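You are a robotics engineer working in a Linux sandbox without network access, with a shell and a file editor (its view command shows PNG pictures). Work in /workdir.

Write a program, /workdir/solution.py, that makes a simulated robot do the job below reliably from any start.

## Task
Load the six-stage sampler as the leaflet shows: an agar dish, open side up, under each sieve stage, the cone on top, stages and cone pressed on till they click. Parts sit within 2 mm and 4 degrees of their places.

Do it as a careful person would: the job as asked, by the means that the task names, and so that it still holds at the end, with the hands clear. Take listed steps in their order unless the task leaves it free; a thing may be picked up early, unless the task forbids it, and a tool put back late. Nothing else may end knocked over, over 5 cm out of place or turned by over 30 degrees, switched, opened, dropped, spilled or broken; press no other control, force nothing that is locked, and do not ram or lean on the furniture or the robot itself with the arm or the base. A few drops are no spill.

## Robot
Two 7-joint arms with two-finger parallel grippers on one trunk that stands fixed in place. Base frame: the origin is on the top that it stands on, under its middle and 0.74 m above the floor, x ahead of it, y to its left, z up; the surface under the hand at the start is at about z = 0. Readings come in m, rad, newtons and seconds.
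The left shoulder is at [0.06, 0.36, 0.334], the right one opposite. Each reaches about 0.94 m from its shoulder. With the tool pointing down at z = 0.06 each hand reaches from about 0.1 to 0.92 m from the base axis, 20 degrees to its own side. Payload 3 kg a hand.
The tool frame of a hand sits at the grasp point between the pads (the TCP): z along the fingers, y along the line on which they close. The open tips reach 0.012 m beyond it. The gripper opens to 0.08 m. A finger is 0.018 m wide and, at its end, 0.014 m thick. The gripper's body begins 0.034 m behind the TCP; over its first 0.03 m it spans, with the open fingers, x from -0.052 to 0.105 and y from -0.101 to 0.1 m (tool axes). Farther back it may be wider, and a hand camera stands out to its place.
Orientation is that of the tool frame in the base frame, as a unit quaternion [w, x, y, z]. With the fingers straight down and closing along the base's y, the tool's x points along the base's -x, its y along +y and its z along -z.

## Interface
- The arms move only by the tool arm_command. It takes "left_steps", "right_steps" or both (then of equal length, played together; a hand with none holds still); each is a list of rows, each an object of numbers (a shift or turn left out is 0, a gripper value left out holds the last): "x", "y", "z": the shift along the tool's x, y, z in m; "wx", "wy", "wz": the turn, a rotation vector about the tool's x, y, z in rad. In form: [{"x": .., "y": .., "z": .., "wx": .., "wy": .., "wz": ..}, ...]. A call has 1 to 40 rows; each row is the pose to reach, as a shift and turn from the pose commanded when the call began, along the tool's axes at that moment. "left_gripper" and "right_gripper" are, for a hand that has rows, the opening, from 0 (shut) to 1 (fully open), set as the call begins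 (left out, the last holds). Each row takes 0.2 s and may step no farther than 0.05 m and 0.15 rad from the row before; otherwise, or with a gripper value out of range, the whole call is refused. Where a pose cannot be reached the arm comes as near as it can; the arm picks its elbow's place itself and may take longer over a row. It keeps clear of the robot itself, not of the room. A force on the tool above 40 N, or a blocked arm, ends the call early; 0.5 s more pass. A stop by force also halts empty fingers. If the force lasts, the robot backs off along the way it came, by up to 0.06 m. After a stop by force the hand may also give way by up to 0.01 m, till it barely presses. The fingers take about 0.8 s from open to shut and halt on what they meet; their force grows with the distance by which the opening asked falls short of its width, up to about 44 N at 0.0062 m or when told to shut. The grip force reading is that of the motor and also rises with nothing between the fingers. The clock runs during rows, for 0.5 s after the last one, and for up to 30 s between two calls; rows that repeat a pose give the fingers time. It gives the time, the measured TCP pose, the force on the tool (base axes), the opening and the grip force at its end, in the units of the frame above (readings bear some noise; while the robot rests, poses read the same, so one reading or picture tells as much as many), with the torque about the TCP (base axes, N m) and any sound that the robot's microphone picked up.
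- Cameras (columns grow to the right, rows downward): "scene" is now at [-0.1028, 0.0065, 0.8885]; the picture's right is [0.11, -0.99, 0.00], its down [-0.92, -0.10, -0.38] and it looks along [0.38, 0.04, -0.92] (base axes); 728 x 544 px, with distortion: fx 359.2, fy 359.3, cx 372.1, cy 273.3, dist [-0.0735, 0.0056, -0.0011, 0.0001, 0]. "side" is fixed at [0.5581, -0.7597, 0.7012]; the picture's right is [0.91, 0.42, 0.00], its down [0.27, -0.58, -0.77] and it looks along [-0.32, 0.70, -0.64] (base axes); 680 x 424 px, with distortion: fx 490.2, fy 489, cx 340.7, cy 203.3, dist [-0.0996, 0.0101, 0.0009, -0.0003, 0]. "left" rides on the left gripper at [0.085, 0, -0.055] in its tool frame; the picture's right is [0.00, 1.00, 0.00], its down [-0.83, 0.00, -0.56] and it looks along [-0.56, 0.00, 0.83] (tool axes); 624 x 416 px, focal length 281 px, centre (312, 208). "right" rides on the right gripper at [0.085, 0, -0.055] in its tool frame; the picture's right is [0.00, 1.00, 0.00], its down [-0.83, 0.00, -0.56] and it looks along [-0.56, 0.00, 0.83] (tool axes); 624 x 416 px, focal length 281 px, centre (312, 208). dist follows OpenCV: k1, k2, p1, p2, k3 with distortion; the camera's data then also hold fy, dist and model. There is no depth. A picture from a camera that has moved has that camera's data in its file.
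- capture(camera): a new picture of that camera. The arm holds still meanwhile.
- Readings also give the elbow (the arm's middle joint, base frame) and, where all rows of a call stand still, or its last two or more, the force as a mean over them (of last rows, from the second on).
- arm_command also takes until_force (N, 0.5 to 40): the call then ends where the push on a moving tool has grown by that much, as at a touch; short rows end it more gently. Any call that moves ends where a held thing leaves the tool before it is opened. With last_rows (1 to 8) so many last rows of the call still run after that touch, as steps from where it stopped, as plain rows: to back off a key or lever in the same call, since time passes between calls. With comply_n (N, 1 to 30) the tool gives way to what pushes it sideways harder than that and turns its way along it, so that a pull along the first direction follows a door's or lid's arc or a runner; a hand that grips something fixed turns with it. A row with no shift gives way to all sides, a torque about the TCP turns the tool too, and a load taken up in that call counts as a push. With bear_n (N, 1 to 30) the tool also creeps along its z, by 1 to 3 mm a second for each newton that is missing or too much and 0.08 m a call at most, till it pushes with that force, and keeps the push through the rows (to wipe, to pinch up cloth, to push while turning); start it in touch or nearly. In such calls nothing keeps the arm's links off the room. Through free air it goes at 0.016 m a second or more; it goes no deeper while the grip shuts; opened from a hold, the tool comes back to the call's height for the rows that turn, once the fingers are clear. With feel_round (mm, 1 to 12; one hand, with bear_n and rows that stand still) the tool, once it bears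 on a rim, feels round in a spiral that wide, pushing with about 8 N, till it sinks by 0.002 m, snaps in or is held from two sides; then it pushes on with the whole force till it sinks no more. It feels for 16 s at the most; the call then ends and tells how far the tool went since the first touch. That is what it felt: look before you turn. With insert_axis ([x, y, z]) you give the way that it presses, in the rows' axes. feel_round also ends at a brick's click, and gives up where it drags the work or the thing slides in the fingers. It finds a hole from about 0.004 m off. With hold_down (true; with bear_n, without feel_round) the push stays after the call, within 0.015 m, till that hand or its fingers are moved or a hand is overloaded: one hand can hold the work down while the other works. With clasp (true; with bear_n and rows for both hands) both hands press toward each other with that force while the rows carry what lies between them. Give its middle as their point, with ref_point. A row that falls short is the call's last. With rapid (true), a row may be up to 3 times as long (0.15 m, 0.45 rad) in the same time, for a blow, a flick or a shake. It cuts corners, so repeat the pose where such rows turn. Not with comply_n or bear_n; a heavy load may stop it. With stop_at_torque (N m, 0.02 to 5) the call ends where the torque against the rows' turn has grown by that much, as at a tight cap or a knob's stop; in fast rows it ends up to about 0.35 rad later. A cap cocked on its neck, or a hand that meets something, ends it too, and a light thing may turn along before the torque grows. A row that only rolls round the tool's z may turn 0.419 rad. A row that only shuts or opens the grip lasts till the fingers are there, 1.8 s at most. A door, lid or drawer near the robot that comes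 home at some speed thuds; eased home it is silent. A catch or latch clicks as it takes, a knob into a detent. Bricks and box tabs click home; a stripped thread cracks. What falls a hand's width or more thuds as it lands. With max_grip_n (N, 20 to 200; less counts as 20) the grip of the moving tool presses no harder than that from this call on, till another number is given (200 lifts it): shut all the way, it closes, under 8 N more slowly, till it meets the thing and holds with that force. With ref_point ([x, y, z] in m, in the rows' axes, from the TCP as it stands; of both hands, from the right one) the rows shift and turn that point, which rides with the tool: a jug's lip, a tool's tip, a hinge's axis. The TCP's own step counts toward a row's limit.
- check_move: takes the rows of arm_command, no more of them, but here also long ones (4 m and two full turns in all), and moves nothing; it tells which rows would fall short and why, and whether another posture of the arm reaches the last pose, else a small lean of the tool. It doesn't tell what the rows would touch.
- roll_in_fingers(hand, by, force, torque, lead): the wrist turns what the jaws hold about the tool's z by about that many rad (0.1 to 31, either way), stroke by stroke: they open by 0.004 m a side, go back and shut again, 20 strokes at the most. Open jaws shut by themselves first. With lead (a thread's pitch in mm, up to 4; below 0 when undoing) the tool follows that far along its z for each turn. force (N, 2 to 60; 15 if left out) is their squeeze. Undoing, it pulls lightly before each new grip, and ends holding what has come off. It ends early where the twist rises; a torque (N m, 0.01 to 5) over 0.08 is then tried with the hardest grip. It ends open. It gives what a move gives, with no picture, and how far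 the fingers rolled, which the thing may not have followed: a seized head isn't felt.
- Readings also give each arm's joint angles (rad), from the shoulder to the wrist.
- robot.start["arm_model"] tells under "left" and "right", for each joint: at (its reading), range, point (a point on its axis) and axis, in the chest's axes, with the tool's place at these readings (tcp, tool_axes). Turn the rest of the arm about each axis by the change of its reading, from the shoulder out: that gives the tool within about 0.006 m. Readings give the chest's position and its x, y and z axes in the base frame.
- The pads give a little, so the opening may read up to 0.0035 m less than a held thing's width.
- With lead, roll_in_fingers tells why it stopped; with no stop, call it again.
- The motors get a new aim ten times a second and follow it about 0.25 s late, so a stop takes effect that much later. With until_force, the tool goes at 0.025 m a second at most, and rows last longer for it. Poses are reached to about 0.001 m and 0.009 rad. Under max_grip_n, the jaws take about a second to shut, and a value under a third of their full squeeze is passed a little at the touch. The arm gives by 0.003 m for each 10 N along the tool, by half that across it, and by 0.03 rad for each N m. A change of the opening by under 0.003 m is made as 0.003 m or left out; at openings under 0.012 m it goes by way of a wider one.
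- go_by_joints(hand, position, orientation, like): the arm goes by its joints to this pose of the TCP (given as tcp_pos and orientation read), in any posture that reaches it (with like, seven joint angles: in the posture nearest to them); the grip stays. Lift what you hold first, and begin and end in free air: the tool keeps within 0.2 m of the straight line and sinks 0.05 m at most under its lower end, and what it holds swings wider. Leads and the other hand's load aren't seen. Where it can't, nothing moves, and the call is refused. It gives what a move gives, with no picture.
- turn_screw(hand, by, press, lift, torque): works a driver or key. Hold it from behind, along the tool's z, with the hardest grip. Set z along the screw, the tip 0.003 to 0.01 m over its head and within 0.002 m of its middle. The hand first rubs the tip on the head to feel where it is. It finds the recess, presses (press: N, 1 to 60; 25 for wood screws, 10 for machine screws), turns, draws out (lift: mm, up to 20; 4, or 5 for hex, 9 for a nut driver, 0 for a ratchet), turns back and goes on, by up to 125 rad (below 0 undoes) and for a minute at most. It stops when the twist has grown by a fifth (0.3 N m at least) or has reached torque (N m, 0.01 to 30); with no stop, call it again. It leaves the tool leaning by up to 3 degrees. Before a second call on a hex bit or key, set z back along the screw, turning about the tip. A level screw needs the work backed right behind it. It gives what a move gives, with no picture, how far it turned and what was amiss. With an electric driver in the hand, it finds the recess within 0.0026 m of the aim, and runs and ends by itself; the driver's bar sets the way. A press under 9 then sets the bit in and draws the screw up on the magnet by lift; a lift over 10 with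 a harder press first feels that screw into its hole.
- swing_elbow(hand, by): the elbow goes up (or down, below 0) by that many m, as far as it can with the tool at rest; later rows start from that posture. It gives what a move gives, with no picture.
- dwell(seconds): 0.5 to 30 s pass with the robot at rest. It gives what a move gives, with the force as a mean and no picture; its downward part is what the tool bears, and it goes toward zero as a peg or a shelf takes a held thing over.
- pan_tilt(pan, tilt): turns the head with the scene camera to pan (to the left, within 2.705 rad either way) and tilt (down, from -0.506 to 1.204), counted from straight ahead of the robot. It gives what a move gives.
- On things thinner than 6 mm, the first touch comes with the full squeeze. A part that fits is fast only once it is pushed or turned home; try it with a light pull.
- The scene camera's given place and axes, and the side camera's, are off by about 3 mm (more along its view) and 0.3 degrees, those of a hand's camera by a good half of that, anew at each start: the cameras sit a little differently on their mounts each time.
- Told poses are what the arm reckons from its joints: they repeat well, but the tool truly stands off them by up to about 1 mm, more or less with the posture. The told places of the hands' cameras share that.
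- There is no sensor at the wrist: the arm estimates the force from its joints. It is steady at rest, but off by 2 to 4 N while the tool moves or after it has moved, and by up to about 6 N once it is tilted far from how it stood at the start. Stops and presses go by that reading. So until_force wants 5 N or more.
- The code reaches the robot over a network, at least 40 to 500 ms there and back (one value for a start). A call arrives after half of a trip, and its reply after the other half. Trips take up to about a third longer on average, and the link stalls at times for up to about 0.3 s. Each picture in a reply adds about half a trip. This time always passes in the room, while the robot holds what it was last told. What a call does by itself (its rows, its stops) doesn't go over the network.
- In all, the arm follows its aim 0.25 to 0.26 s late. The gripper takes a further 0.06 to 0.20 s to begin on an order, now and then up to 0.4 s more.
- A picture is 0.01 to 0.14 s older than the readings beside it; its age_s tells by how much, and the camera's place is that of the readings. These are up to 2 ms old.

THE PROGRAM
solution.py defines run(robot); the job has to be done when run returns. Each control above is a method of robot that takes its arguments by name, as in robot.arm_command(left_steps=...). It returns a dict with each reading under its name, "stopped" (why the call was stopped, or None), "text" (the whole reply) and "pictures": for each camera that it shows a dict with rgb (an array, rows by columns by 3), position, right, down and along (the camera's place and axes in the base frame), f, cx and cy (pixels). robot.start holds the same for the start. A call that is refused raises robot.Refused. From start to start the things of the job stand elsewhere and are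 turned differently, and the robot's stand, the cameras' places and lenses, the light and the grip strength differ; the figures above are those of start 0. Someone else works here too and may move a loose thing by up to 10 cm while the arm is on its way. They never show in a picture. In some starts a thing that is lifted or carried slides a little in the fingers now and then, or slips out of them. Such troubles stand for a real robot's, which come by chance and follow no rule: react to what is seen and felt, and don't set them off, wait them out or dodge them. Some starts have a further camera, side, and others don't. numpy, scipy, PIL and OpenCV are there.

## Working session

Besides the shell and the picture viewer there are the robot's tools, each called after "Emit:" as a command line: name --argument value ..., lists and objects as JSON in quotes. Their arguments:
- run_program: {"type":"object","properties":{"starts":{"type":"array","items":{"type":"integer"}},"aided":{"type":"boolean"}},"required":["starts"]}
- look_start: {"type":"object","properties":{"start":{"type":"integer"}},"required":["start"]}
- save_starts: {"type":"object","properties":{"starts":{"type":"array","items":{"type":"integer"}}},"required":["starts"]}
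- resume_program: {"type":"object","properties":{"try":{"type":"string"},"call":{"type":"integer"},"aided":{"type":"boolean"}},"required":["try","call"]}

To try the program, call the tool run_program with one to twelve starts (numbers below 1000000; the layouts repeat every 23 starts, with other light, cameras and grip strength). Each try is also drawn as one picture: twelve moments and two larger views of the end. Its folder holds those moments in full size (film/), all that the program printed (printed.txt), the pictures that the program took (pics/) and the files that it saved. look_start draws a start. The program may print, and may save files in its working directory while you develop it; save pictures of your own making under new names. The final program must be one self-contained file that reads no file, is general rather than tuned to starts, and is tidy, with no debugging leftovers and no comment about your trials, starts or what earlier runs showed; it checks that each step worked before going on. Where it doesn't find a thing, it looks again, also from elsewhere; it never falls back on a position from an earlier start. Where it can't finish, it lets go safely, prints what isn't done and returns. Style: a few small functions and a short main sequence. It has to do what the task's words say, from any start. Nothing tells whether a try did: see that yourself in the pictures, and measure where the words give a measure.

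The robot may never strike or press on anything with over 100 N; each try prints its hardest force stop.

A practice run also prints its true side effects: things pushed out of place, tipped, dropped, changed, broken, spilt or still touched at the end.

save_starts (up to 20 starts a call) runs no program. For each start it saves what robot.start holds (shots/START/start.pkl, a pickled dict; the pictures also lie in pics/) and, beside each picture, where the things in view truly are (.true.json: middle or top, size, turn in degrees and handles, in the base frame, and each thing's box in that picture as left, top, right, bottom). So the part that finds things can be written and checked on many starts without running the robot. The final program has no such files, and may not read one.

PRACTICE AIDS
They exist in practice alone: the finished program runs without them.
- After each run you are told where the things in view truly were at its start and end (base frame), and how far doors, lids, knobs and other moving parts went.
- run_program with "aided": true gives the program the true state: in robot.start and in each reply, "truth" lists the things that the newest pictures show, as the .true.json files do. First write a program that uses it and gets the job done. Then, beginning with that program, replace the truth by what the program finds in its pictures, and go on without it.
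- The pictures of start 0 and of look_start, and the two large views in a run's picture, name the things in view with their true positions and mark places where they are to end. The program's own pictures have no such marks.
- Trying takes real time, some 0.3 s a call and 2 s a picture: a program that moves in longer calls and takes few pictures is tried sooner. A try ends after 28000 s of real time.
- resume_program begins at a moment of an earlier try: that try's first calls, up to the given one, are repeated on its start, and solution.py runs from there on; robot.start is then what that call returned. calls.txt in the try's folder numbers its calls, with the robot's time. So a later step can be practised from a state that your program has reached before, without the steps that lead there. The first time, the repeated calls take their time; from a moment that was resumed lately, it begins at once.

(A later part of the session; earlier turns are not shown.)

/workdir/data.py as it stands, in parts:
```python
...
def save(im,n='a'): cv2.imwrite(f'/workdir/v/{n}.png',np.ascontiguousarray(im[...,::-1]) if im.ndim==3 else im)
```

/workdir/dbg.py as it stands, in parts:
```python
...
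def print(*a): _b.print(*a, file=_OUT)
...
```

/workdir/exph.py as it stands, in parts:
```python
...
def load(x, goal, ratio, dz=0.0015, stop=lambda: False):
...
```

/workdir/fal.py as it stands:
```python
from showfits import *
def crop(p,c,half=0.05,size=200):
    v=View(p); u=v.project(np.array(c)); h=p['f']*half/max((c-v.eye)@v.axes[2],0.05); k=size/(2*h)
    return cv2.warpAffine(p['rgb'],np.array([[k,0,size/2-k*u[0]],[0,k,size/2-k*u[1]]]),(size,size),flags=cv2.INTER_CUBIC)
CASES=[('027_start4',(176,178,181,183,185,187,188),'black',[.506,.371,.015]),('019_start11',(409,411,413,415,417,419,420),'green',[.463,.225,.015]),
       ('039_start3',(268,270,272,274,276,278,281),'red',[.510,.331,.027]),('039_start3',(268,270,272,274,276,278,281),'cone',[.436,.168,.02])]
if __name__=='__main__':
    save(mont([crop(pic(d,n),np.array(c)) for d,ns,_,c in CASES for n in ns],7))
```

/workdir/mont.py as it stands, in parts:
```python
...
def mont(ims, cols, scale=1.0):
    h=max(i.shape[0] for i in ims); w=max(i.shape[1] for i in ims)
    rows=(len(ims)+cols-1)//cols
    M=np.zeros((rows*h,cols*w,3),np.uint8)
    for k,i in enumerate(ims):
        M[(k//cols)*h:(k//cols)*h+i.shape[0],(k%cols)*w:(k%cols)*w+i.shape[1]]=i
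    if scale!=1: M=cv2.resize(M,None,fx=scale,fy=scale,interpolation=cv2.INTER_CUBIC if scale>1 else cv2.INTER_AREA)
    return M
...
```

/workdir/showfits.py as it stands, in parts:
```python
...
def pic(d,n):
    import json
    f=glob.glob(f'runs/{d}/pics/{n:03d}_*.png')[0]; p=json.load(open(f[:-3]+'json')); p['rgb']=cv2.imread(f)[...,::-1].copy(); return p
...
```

Emit:
run_program --starts '[69,70,71,72,73,74,75,76,77,78,79,80]'

```text
start 69: the program ran to its end; ended at 973 s after 647 calls; force stops 0; side effects: none; picture: runs/052_start69/film.png
truly, at the start (base frame, m): small agar dish middle [0.448, -0.236, 0.007], turned 49.0 degrees; small agar dish middle [0.304, -0.222, 0.011], turned 42.0 degrees; small agar dish middle [0.353, -0.066, 0.007], turned 83.0 degrees; small agar dish middle [0.282, -0.089, 0.007], turned 124.0 degrees; small agar dish middle [0.419, -0.134, 0.007], turned 15.0 degrees; small agar dish middle [0.166, -0.45, 0.007], turned -10.0 degrees; sieve stage middle [0.387, 0.303, 0.015], turned -7.0 degrees; sieve stage middle [0.191, 0.393, 0.015], turned -44.0 degrees; sieve stage middle [0.291, 0.393, 0.015], turned -162.0 degrees; sieve stage middle [0.192, 0.147, 0.015], turned -74.0 degrees; sieve stage middle [0.007, 0.207, 0.015], turned 27.0 degrees; sieve stage middle [0.361, 0.169, 0.015], turned -158.0 degrees; inlet cone middle [0.351, 0.065, 0.026], turned -91.0 degrees; leaflet middle [0.584, 0.122, 0.133], turned -88.0 degrees; dish tray middle [0.312, -0.252, 0.005], turned -86.0 degrees
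truly, at the end (base frame, m): small agar dish middle [0.224, -0.002, 0.137], turned 161.0 degrees; small agar dish middle [0.224, -0.003, 0.113], turned 96.0 degrees; small agar dish middle [0.223, -0.002, 0.065], turned 107.0 degrees; small agar dish middle [0.223, -0.003, 0.041], turned -168.0 degrees; small agar dish middle [0.224, -0.003, 0.089], turned -57.0 degrees; small agar dish middle [0.225, -0.003, 0.162], turned 98.0 degrees; sieve stage middle [0.224, -0.003, 0.049], turned -37.0 degrees; sieve stage middle [0.224, -0.003, 0.073], turned -123.0 degrees; sieve stage middle [0.224, -0.003, 0.097], turned 124.0 degrees; sieve stage middle [0.224, -0.003, 0.121], turned -83.0 degrees; sieve stage middle [0.224, -0.003, 0.146], turned 34.0 degrees; sieve stage middle [0.224, -0.003, 0.17], turned -136.0 degrees; inlet cone middle [0.224, -0.003, 0.205], turned -81.0 degrees; dish tray middle [0.312, -0.252, 0.005], turned -86.0 degrees
Another try with the green part: the right arm did not arrive (stopped in row 3 (right hand): the held thing left the tool; the commanded pose is now the measured one).
Another try with the green part: it is not where it was looked for.
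The sampler is loaded.

start 70: the program ran to its end; ended at 762 s after 582 calls; force stops 0; side effects: none; picture: runs/052_start70/film.png
truly, at the start (base frame, m): small agar dish middle [0.359, -0.075, 0.007], turned -112.0 degrees; small agar dish middle [0.429, -0.252, 0.007], turned 160.0 degrees; small agar dish middle [0.534, -0.135, 0.007], turned -92.0 degrees; small agar dish middle [0.322, -0.277, 0.011], turned 78.0 degrees; small agar dish middle [0.278, -0.163, 0.011], turned -140.0 degrees; small agar dish middle [0.107, -0.164, 0.007], turned -3.0 degrees; sieve stage middle [0.435, 0.358, 0.015], turned -111.0 degrees; sieve stage middle [0.14, 0.113, 0.015], turned 175.0 degrees; sieve stage middle [0.209, 0.45, 0.015], turned 158.0 degrees; sieve stage middle [0.265, 0.188, 0.015], turned -152.0 degrees; sieve stage middle [0.359, 0.043, 0.015], turned 118.0 degrees; sieve stage middle [0.302, 0.332, 0.015], turned -179.0 degrees; inlet cone middle [0.392, 0.222, 0.026], turned -9.0 degrees; leaflet middle [0.597, 0.178, 0.133], turned -91.0 degrees
truly, at the end (base frame, m): small agar dish middle [0.248, 0.005, 0.041], turned -58.0 degrees; small agar dish middle [0.248, 0.004, 0.137], turned 114.0 degrees; small agar dish middle [0.248, 0.003, 0.161], turned -63.0 degrees; small agar dish middle [0.248, 0.004, 0.113], turned 55.0 degrees; small agar dish middle [0.248, 0.004, 0.065], turned -162.0 degrees; small agar dish middle [0.248, 0.005, 0.089], turned 2.0 degrees; sieve stage middle [0.248, 0.004, 0.049], turned -165.0 degrees; sieve stage middle [0.248, 0.004, 0.073], turned 156.0 degrees; sieve stage middle [0.248, 0.004, 0.097], turned 65.0 degrees; sieve stage middle [0.248, 0.004, 0.121], turned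 -159.0 degrees; sieve stage middle [0.248, 0.004, 0.145], turned 127.0 degrees; sieve stage middle [0.248, 0.004, 0.17], turned 124.0 degrees; inlet cone middle [0.248, 0.004, 0.205], turned -49.0 degrees
The sampler is loaded.

start 71: the program ran to its end; ended at 832 s after 666 calls; force stops 0; side effects: none; picture: runs/052_start71/film.png
truly, at the start (base frame, m): small agar dish middle [0.101, 0.149, 0.007], turned 157.0 degrees; small agar dish middle [0.386, -0.173, 0.011], turned -48.0 degrees; small agar dish middle [0.308, -0.028, 0.011], turned 156.0 degrees; small agar dish middle [0.316, 0.288, 0.007], turned 159.0 degrees; small agar dish middle [0.424, 0.199, 0.007], turned 163.0 degrees; small agar dish middle [0.125, 0.073, 0.007], turned -37.0 degrees; sieve stage middle [0.259, 0.453, 0.015], turned 29.0 degrees; sieve stage middle [0.128, 0.249, 0.015], turned 98.0 degrees; sieve stage middle [0.222, 0.574, 0.015], turned 114.0 degrees; sieve stage middle [0.376, 0.442, 0.015], turned 131.0 degrees; sieve stage middle [0.34, 0.576, 0.015], turned -73.0 degrees; sieve stage middle [0.213, 0.363, 0.015], turned -96.0 degrees; inlet cone middle [0.428, 0.314, 0.026], turned -96.0 degrees; leaflet middle [0.588, 0.346, 0.133], turned -82.0 degrees
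truly, at the end (base frame, m): small agar dish middle [0.249, 0.167, 0.089], turned -142.0 degrees; small agar dish middle [0.248, 0.166, 0.162], turned -68.0 degrees; small agar dish middle [0.248, 0.166, 0.137], turned 129.0 degrees; small agar dish middle [0.248, 0.166, 0.041], turned 129.0 degrees; small agar dish middle [0.248, 0.166, 0.113], turned 177.0 degrees; small agar dish middle [0.248, 0.167, 0.065], turned -48.0 degrees; sieve stage middle [0.248, 0.166, 0.049], turned -15.0 degrees; sieve stage middle [0.248, 0.166, 0.073], turned 121.0 degrees; sieve stage middle [0.248, 0.166, 0.097], turned 25.0 degrees; sieve stage middle [0.248, 0.166, 0.121], turned 37.0 degrees; sieve stage middle [0.248, 0.166, 0.146], turned -157.0 degrees; sieve stage middle [0.248, 0.166, 0.17], turned -143.0 degrees; inlet cone middle [0.248, 0.166, 0.205], turned -135.0 degrees; leaflet middle [0.588, 0.346, 0.133], turned -82.0 degrees
Another try with the dish part: the fingers did not close on it.
The sampler is loaded.

start 72: the program ran to its end; ended at 801 s after 593 calls; force stops 0; side effects: none; picture: runs/052_start72/film.png
truly, at the start (base frame, m): small agar dish middle [0.328, -0.077, 0.007], turned -72.0 degrees; small agar dish middle [0.513, -0.245, 0.007], turned 5.0 degrees; small agar dish middle [0.186, -0.107, 0.007], turned -125.0 degrees; small agar dish middle [0.399, -0.262, 0.011], turned 174.0 degrees; small agar dish middle [0.482, -0.136, 0.007], turned 109.0 degrees; small agar dish middle [0.325, -0.315, 0.011], turned 22.0 degrees; sieve stage middle [0.399, 0.361, 0.015], turned 116.0 degrees; sieve stage middle [0.216, 0.141, 0.015], turned -165.0 degrees; sieve stage middle [0.207, 0.287, 0.015], turned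 161.0 degrees; sieve stage middle [0.426, 0.224, 0.015], turned 146.0 degrees; sieve stage middle [0.432, 0.082, 0.015], turned 170.0 degrees; sieve stage middle [0.303, 0.227, 0.015], turned -67.0 degrees; inlet cone middle [0.512, 0.045, 0.026], turned 107.0 degrees; leaflet middle [0.672, 0.071, 0.133], turned -92.0 degrees; dish tray middle [0.359, -0.255, 0.005], turned -93.0 degrees
truly, at the end (base frame, m): small agar dish middle [0.302, 0.003, 0.041], turned -26.0 degrees; small agar dish middle [0.302, 0.004, 0.161], turned -22.0 degrees; small agar dish middle [0.303, 0.003, 0.065], turned -106.0 degrees; small agar dish middle [0.302, 0.003, 0.113], turned 146.0 degrees; small agar dish middle [0.303, 0.003, 0.089], turned 154.0 degrees; small agar dish middle [0.303, 0.003, 0.137], turned 0.0 degrees; sieve stage middle [0.303, 0.003, 0.049], turned 59.0 degrees; sieve stage middle [0.303, 0.003, 0.073], turned 179.0 degrees; sieve stage middle [0.303, 0.003, 0.097], turned 95.0 degrees; sieve stage middle [0.303, 0.003, 0.121], turned 111.0 degrees; sieve stage middle [0.303, 0.003, 0.145], turned 108.0 degrees; sieve stage middle [0.303, 0.003, 0.169], turned -94.0 degrees; inlet cone middle [0.303, 0.003, 0.205], turned 85.0 degrees; dish tray middle [0.359, -0.255, 0.005], turned -93.0 degrees
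The sampler is loaded.

start 73: the program ran to its end; ended at 911 s after 607 calls; force stops 0; side effects: none; picture: runs/052_start73/film.png
truly, at the start (base frame, m): small agar dish middle [0.344, 0.149, 0.007], turned -119.0 degrees; small agar dish middle [0.391, -0.258, 0.011], turned 69.0 degrees; small agar dish middle [0.122, -0.227, 0.007], turned 107.0 degrees; small agar dish middle [0.414, 0.081, 0.007], turned -11.0 degrees; small agar dish middle [0.472, -0.256, 0.011], turned -83.0 degrees; small agar dish middle [0.371, -0.075, 0.007], turned 157.0 degrees; sieve stage middle [0.447, 0.43, 0.015], turned -78.0 degrees; sieve stage middle [0.202, 0.047, 0.015], turned -59.0 degrees; sieve stage middle [0.197, 0.282, 0.015], turned -34.0 degrees; sieve stage middle [0.322, 0.423, 0.015], turned -55.0 degrees; sieve stage middle [0.315, 0.237, 0.015], turned -24.0 degrees; sieve stage middle [0.261, 0.137, 0.015], turned -76.0 degrees; inlet cone middle [0.41, 0.272, 0.026], turned -91.0 degrees; leaflet middle [0.638, 0.245, 0.133], turned -88.0 degrees
truly, at the end (base frame, m): small agar dish middle [0.301, 0.017, 0.089], turned -114.0 degrees; small agar dish middle [0.3, 0.017, 0.113], turned 58.0 degrees; small agar dish middle [0.3, 0.017, 0.137], turned 100.0 degrees; small agar dish middle [0.3, 0.016, 0.065], turned -13.0 degrees; small agar dish middle [0.301, 0.017, 0.161], turned -40.0 degrees; small agar dish middle [0.3, 0.018, 0.041], turned -177.0 degrees; sieve stage middle [0.3, 0.017, 0.049], turned -127.0 degrees; sieve stage middle [0.3, 0.017, 0.073], turned -157.0 degrees; sieve stage middle [0.3, 0.017, 0.097], turned -89.0 degrees; sieve stage middle [0.3, 0.017, 0.121], turned -123.0 degrees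; sieve stage middle [0.3, 0.017, 0.145], turned -25.0 degrees; sieve stage middle [0.3, 0.017, 0.169], turned -86.0 degrees; inlet cone middle [0.3, 0.017, 0.204], turned -130.0 degrees; dish tray middle [0.404, -0.272, 0.005], turned -103.0 degrees
Another try with the blue part: it is not where it was looked for.
The sampler is loaded.

start 74: the program ran to its end; ended at 802 s after 621 calls; force stops 0; side effects: none; picture: runs/052_start74/film.png
truly, at the start (base frame, m): small agar dish middle [0.278, 0.319, 0.007], turned -110.0 degrees; small agar dish middle [0.383, -0.008, 0.011], turned 177.0 degrees; small agar dish middle [0.188, 0.07, 0.007], turned 49.0 degrees; small agar dish middle [0.515, 0.044, 0.007], turned -38.0 degrees; small agar dish middle [0.621, -0.028, 0.007], turned 123.0 degrees; small agar dish middle [0.505, -0.033, 0.007], turned -176.0 degrees; sieve stage middle [0.44, 0.406, 0.015], turned -22.0 degrees; sieve stage middle [0.416, 0.09, 0.015], turned 1.0 degrees; sieve stage middle [0.474, 0.569, 0.015], turned 126.0 degrees; sieve stage middle [0.244, 0.619, 0.015], turned 18.0 degrees; sieve stage middle [0.338, 0.509, 0.015], turned -154.0 degrees; sieve stage middle [0.257, 0.405, 0.015], turned -155.0 degrees; inlet cone middle [0.497, 0.287, 0.026], turned -109.0 degrees; leaflet middle [0.668, 0.294, 0.133], turned -92.0 degrees; dish tray middle [0.35, -0.111, 0.005], turned -98.0 degrees
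truly, at the end (base frame, m): small agar dish middle [0.303, 0.192, 0.041], turned -108.0 degrees; small agar dish middle [0.303, 0.192, 0.089], turned 162.0 degrees; small agar dish middle [0.304, 0.192, 0.065], turned 42.0 degrees; small agar dish middle [0.304, 0.192, 0.113], turned 4.0 degrees; small agar dish middle [0.304, 0.192, 0.161], turned 41.0 degrees; small agar dish middle [0.304, 0.193, 0.137], turned -102.0 degrees; sieve stage middle [0.303, 0.192, 0.049], turned -46.0 degrees; sieve stage middle [0.303, 0.192, 0.073], turned 3.0 degrees; sieve stage middle [0.303, 0.192, 0.097], turned 64.0 degrees; sieve stage middle [0.303, 0.192, 0.121], turned -70.0 degrees; sieve stage middle [0.303, 0.192, 0.145], turned 144.0 degrees; sieve stage middle [0.303, 0.192, 0.169], turned 155.0 degrees; inlet cone middle [0.303, 0.192, 0.204], turned -139.0 degrees
The sampler is loaded.

start 75: the program ran to its end; ended at 729 s after 583 calls; force stops 0; side effects: none; picture: runs/052_start75/film.png
truly, at the start (base frame, m): small agar dish middle [0.371, 0.016, 0.007], turned 132.0 degrees; small agar dish middle [0.335, -0.22, 0.011], turned -86.0 degrees; small agar dish middle [0.242, -0.131, 0.011], turned -89.0 degrees; small agar dish middle [0.431, -0.152, 0.007], turned 173.0 degrees; small agar dish middle [0.157, 0.012, 0.007], turned -35.0 degrees; small agar dish middle [0.445, -0.263, 0.007], turned -147.0 degrees; sieve stage middle [0.249, 0.525, 0.015], turned 109.0 degrees; sieve stage middle [0.157, 0.261, 0.015], turned 127.0 degrees; sieve stage middle [0.467, 0.408, 0.015], turned 0.0 degrees; sieve stage middle [0.279, 0.244, 0.015], turned -97.0 degrees; sieve stage middle [0.357, 0.519, 0.015], turned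 149.0 degrees; sieve stage middle [0.172, 0.156, 0.015], turned 4.0 degrees; inlet cone middle [0.474, 0.177, 0.026], turned 28.0 degrees; leaflet middle [0.65, 0.236, 0.133], turned -92.0 degrees; dish tray middle [0.288, -0.187, 0.005], turned -91.0 degrees
truly, at the end (base frame, m): small agar dish middle [0.285, 0.118, 0.041], turned 142.0 degrees; small agar dish middle [0.285, 0.118, 0.137], turned -22.0 degrees; small agar dish middle [0.285, 0.118, 0.089], turned -24.0 degrees; small agar dish middle [0.285, 0.117, 0.113], turned -143.0 degrees; small agar dish middle [0.285, 0.117, 0.065], turned -28.0 degrees; small agar dish middle [0.285, 0.117, 0.161], turned -78.0 degrees; sieve stage middle [0.285, 0.117, 0.049], turned 21.0 degrees; sieve stage middle [0.285, 0.117, 0.073], turned 125.0 degrees; sieve stage middle [0.285, 0.117, 0.097], turned -55.0 degrees; sieve stage middle [0.285, 0.117, 0.121], turned -95.0 degrees; sieve stage middle [0.285, 0.117, 0.145], turned 73.0 degrees; sieve stage middle [0.285, 0.117, 0.17], turned 42.0 degrees; inlet cone middle [0.285, 0.117, 0.205], turned 5.0 degrees
The sampler is loaded.

start 76: the program ran to its end; ended at 900 s after 562 calls; force stops 0; side effects: none; picture: runs/052_start76/film.png
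truly, at the start (base frame, m): small agar dish middle [0.142, -0.128, 0.007], turned 158.0 degrees; small agar dish middle [0.248, -0.058, 0.007], turned -27.0 degrees; small agar dish middle [0.153, -0.217, 0.007], turned 155.0 degrees; small agar dish middle [0.304, -0.149, 0.011], turned 81.0 degrees; small agar dish middle [0.316, -0.253, 0.011], turned -10.0 degrees; small agar dish middle [0.416, -0.285, 0.011], turned -89.0 degrees; sieve stage middle [0.483, 0.506, 0.015], turned -157.0 degrees; sieve stage middle [0.457, 0.414, 0.015], turned 94.0 degrees; sieve stage middle [0.376, 0.188, 0.015], turned -108.0 degrees; sieve stage middle [0.543, 0.395, 0.015], turned 41.0 degrees; sieve stage middle [0.467, 0.222, 0.015], turned -109.0 degrees; sieve stage middle [0.532, 0.302, 0.015], turned -169.0 degrees; inlet cone middle [0.442, 0.078, 0.026], turned -134.0 degrees; leaflet middle [0.7, 0.207, 0.133], turned -100.0 degrees; dish tray middle [0.368, -0.175, 0.005], turned -101.0 degrees
truly, at the end (base frame, m): small agar dish middle [0.315, 0.064, 0.089], turned -171.0 degrees; small agar dish middle [0.315, 0.064, 0.041], turned -70.0 degrees; small agar dish middle [0.315, 0.064, 0.137], turned -165.0 degrees; small agar dish middle [0.315, 0.064, 0.065], turned 150.0 degrees; small agar dish middle [0.316, 0.065, 0.113], turned 52.0 degrees; small agar dish middle [0.315, 0.063, 0.161], turned 9.0 degrees; sieve stage middle [0.315, 0.064, 0.049], turned 126.0 degrees; sieve stage middle [0.315, 0.064, 0.073], turned 36.0 degrees; sieve stage middle [0.315, 0.064, 0.097], turned -60.0 degrees; sieve stage middle [0.315, 0.064, 0.121], turned -28.0 degrees; sieve stage middle [0.315, 0.064, 0.145], turned -114.0 degrees; sieve stage middle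 [0.315, 0.064, 0.17], turned 148.0 degrees; inlet cone middle [0.315, 0.064, 0.205], turned 136.0 degrees
The sampler is loaded.

start 77: the program ran to its end; ended at 1002 s after 579 calls; force stops 0; side effects: none; picture: runs/052_start77/film.png
truly, at the start (base frame, m): small agar dish middle [0.286, -0.17, 0.011], turned 144.0 degrees; small agar dish middle [0.246, -0.019, 0.007], turned -2.0 degrees; small agar dish middle [0.41, -0.048, 0.007], turned -38.0 degrees; small agar dish middle [0.498, 0.045, 0.007], turned -3.0 degrees; small agar dish middle [0.33, -0.404, 0.007], turned 173.0 degrees; small agar dish middle [0.479, -0.186, 0.007], turned -119.0 degrees; sieve stage middle [0.259, 0.353, 0.015], turned -8.0 degrees; sieve stage middle [0.516, 0.27, 0.015], turned -139.0 degrees; sieve stage middle [0.355, 0.389, 0.015], turned -105.0 degrees; sieve stage middle [0.328, 0.257, 0.015], turned 119.0 degrees; sieve stage middle [0.491, 0.115, 0.015], turned -96.0 degrees; sieve stage middle [0.394, 0.132, 0.015], turned 15.0 degrees; inlet cone middle [0.465, 0.367, 0.026], turned 24.0 degrees; leaflet middle [0.664, 0.119, 0.133], turned -99.0 degrees; dish tray middle [0.337, -0.209, 0.005], turned -96.0 degrees
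truly, at the end (base frame, m): small agar dish middle [0.293, 0.052, 0.113], turned 98.0 degrees; small agar dish middle [0.293, 0.051, 0.041], turned 52.0 degrees; small agar dish middle [0.294, 0.051, 0.065], turned -53.0 degrees; small agar dish middle [0.293, 0.052, 0.089], turned -71.0 degrees; small agar dish middle [0.293, 0.052, 0.161], turned -109.0 degrees; small agar dish middle [0.293, 0.051, 0.137], turned -29.0 degrees; sieve stage middle [0.293, 0.052, 0.049], turned 47.0 degrees; sieve stage middle [0.293, 0.052, 0.073], turned -180.0 degrees; sieve stage middle [0.293, 0.052, 0.097], turned -173.0 degrees; sieve stage middle [0.293, 0.052, 0.121], turned 88.0 degrees; sieve stage middle [0.293, 0.052, 0.145], turned -119.0 degrees; sieve stage middle [0.293, 0.052, 0.169], turned -21.0 degrees; inlet cone middle [0.293, 0.052, 0.205], turned -29.0 degrees; dish tray middle [0.337, -0.209, 0.005], turned -96.0 degrees
The sampler is loaded.

start 78: the program ran to its end; ended at 1096 s after 642 calls; force stops 0; side effects: none; picture: runs/052_start78/film.png
truly, at the start (base frame, m): small agar dish middle [0.271, -0.417, 0.007], turned -174.0 degrees; small agar dish middle [0.478, 0.092, 0.007], turned -148.0 degrees; small agar dish middle [0.467, -0.062, 0.007], turned -164.0 degrees; small agar dish middle [0.189, -0.169, 0.007], turned 139.0 degrees; small agar dish middle [0.293, -0.212, 0.011], turned -18.0 degrees; small agar dish middle [0.149, -0.27, 0.007], turned 164.0 degrees; sieve stage middle [0.428, 0.314, 0.015], turned 172.0 degrees; sieve stage middle [0.327, 0.346, 0.015], turned 67.0 degrees; sieve stage middle [0.506, 0.414, 0.015], turned -88.0 degrees; sieve stage middle [0.215, 0.308, 0.015],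 turned -175.0 degrees; sieve stage middle [0.397, 0.233, 0.015], turned -86.0 degrees; sieve stage middle [0.367, 0.094, 0.015], turned 128.0 degrees; inlet cone middle [0.166, 0.206, 0.026], turned 93.0 degrees; leaflet middle [0.632, 0.143, 0.133], turned -90.0 degrees
truly, at the end (base frame, m): small agar dish middle [0.269, 0.053, 0.161], turned -96.0 degrees; small agar dish middle [0.269, 0.053, 0.041], turned -171.0 degrees; small agar dish middle [0.269, 0.053, 0.065], turned -71.0 degrees; small agar dish middle [0.268, 0.054, 0.089], turned 117.0 degrees; small agar dish middle [0.269, 0.053, 0.113], turned 39.0 degrees; small agar dish middle [0.27, 0.053, 0.137], turned -169.0 degrees; sieve stage middle [0.269, 0.053, 0.049], turned 106.0 degrees; sieve stage middle [0.269, 0.053, 0.073], turned 14.0 degrees; sieve stage middle [0.269, 0.053, 0.097], turned -142.0 degrees; sieve stage middle [0.269, 0.053, 0.121], turned 132.0 degrees; sieve stage middle [0.269, 0.053, 0.145], turned -120.0 degrees; sieve stage middle [0.269, 0.053, 0.17], turned -160.0 degrees; inlet cone middle [0.269, 0.053, 0.205], turned 163.0 degrees
The sampler is loaded.

start 79: the program ran to its end; ended at 925 s after 579 calls; force stops 0; side effects: none; picture: runs/052_start79/film.png
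truly, at the start (base frame, m): small agar dish middle [0.257, -0.121, 0.011], turned 12.0 degrees; small agar dish middle [0.439, 0.177, 0.007], turned 25.0 degrees; small agar dish middle [0.361, -0.345, 0.007], turned 3.0 degrees; small agar dish middle [0.243, -0.201, 0.011], turned -45.0 degrees; small agar dish middle [0.44, -0.18, 0.007], turned -31.0 degrees; small agar dish middle [0.458, -0.096, 0.007], turned 81.0 degrees; sieve stage middle [0.39, 0.307, 0.015], turned -172.0 degrees; sieve stage middle [0.174, 0.234, 0.015], turned -52.0 degrees; sieve stage middle [0.44, 0.566, 0.015], turned -173.0 degrees; sieve stage middle [0.1, 0.553, 0.015], turned -121.0 degrees; sieve stage middle [0.451, 0.427, 0.015], turned -159.0 degrees; sieve stage middle [0.319, 0.417, 0.015], turned -88.0 degrees; inlet cone middle [0.355, 0.075, 0.026], turned -148.0 degrees; leaflet middle [0.603, 0.324, 0.133], turned -92.0 degrees; dish tray middle [0.312, -0.131, 0.005], turned -91.0 degrees
truly, at the end (base frame, m): small agar dish middle [0.245, 0.126, 0.065], turned 73.0 degrees; small agar dish middle [0.245, 0.124, 0.041], turned -1.0 degrees; small agar dish middle [0.245, 0.125, 0.162], turned 69.0 degrees; small agar dish middle [0.245, 0.126, 0.113], turned 26.0 degrees; small agar dish middle [0.246, 0.124, 0.137], turned 84.0 degrees; small agar dish middle [0.245, 0.125, 0.089], turned 168.0 degrees; sieve stage middle [0.245, 0.125, 0.049], turned 137.0 degrees; sieve stage middle [0.245, 0.125, 0.073], turned 24.0 degrees; sieve stage middle [0.245, 0.125, 0.097], turned 107.0 degrees; sieve stage middle [0.245, 0.125, 0.121], turned 108.0 degrees; sieve stage middle [0.245, 0.125, 0.146], turned 140.0 degrees; sieve stage middle [0.245, 0.125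, 0.17], turned -153.0 degrees; inlet cone middle [0.245, 0.125, 0.205], turned 174.0 degrees; leaflet middle [0.603, 0.324, 0.133], turned -92.0 degrees
The sampler is loaded.

start 80: the program ran to its end; ended at 824 s after 614 calls; force stops 0; side effects: none; picture: runs/052_start80/film.png
truly, at the start (base frame, m): small agar dish middle [0.403, 0.012, 0.007], turned -148.0 degrees; small agar dish middle [0.117, 0.001, 0.007], turned 45.0 degrees; small agar dish middle [0.499, -0.185, 0.007], turned -73.0 degrees; small agar dish middle [0.331, -0.14, 0.011], turned -86.0 degrees; small agar dish middle [0.379, -0.243, 0.011], turned -91.0 degrees; small agar dish middle [0.417, -0.366, 0.007], turned 159.0 degrees; sieve stage middle [0.468, 0.308, 0.015], turned 91.0 degrees; sieve stage middle [0.37, 0.176, 0.015], turned -63.0 degrees; sieve stage middle [0.379, 0.288, 0.015], turned -85.0 degrees; sieve stage middle [0.47, 0.183, 0.015], turned -170.0 degrees; sieve stage middle [0.201, 0.219, 0.015], turned -122.0 degrees; sieve stage middle [0.183, 0.1, 0.015], turned -116.0 degrees; inlet cone middle [0.234, 0.341, 0.026], turned -164.0 degrees; leaflet middle [0.649, 0.168, 0.133], turned -86.0 degrees; dish tray middle [0.361, -0.18, 0.005], turned -93.0 degrees
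truly, at the end (base frame, m): small agar dish middle [0.304, 0.079, 0.041], turned -112.0 degrees; small agar dish middle [0.306, 0.078, 0.065], turned 53.0 degrees; small agar dish middle [0.305, 0.078, 0.113], turned 52.0 degrees; small agar dish middle [0.305, 0.078, 0.089], turned -21.0 degrees; small agar dish middle [0.305, 0.078, 0.137], turned -128.0 degrees; small agar dish middle [0.305, 0.078, 0.161], turned 168.0 degrees; sieve stage middle [0.305, 0.078, 0.049], turned 44.0 degrees; sieve stage middle [0.305, 0.078, 0.073], turned -20.0 degrees; sieve stage middle [0.305, 0.078, 0.097], turned -121.0 degrees; sieve stage middle [0.305, 0.078, 0.121], turned 165.0 degrees; sieve stage middle [0.305, 0.078, 0.145], turned -137.0 degrees; sieve stage middle [0.305, 0.078, 0.169], turned -173.0 degrees; inlet cone middle [0.305, 0.078, 0.204], turned -136.0 degrees
Another try with the cone part: it is not where it was looked for.
The sampler is loaded.
```

View /workdir/runs/052_start71/film.png

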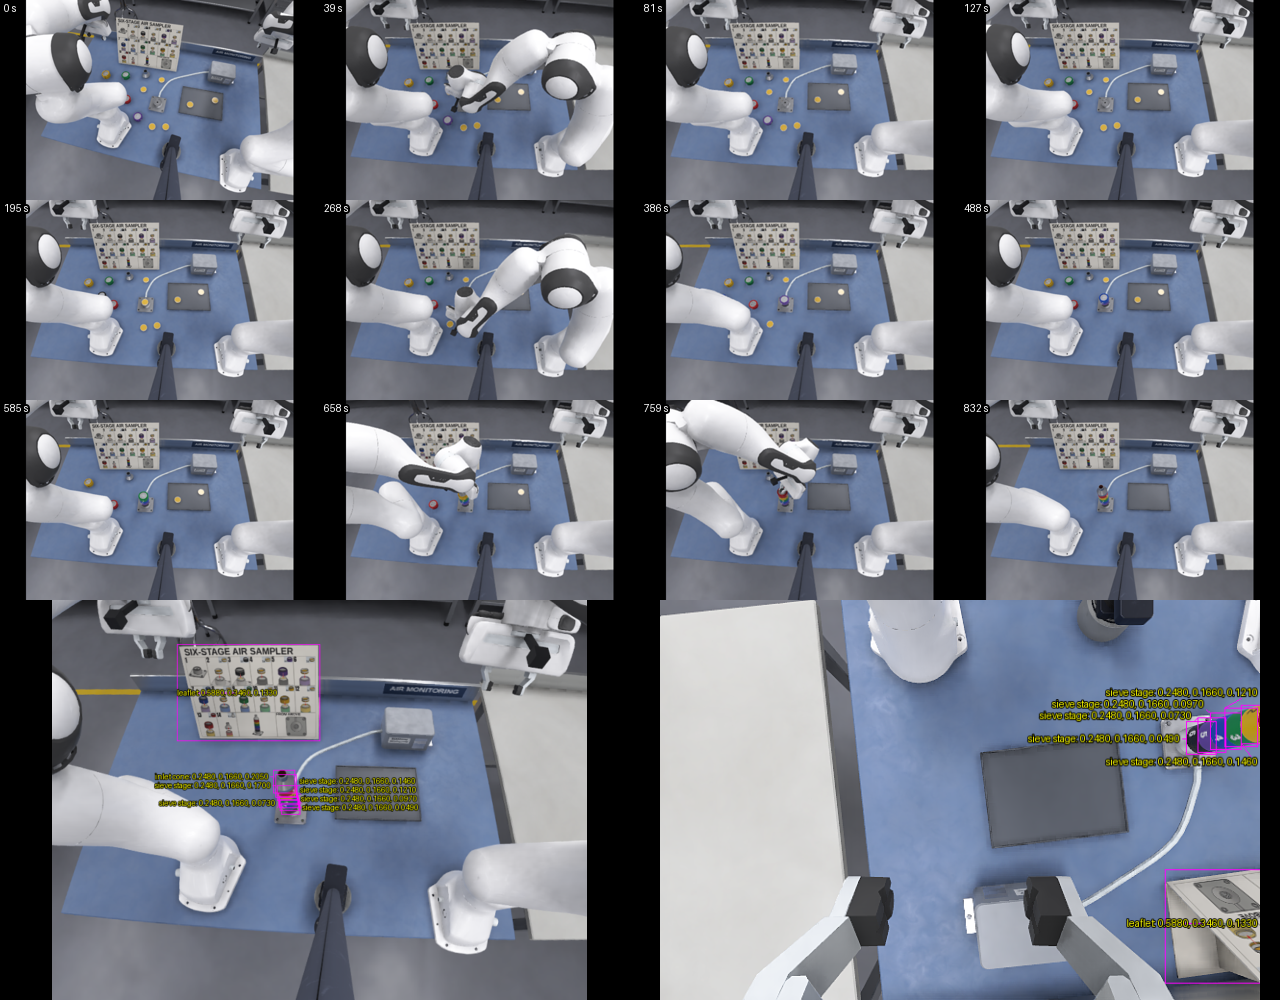

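```bash
cd /workdir && python - <<'E'
from fal import *
import json
out=[]
for d,c in (('052_start71',[.588,.346,.133]),('052_start76',[.7,.207,.133])):
    c=np.array(c); best=[]
    for f in glob.glob(f'runs/{d}/pics/*.json'):
        p=json.load(open(f)); e=np.array(p['position']); r=c-e
        cs=r@np.array(p['along'])/np.linalg.norm(r)
        if cs>0.75: best.append((p['f']**2*(-r@np.array([-.81,0,.59]))/np.linalg.norm(r)**3,int(f.split('/')[-1][:3])))
    n=max(best)[1]; print(n)
    out.append(crop(pic(d,n),c,0.23,640))
save(mont(out,2))
E
ls *leaf* v/*leaf* 2>/dev/null
```

```text
0
0
v/leaf.png
v/leaf0.png
```

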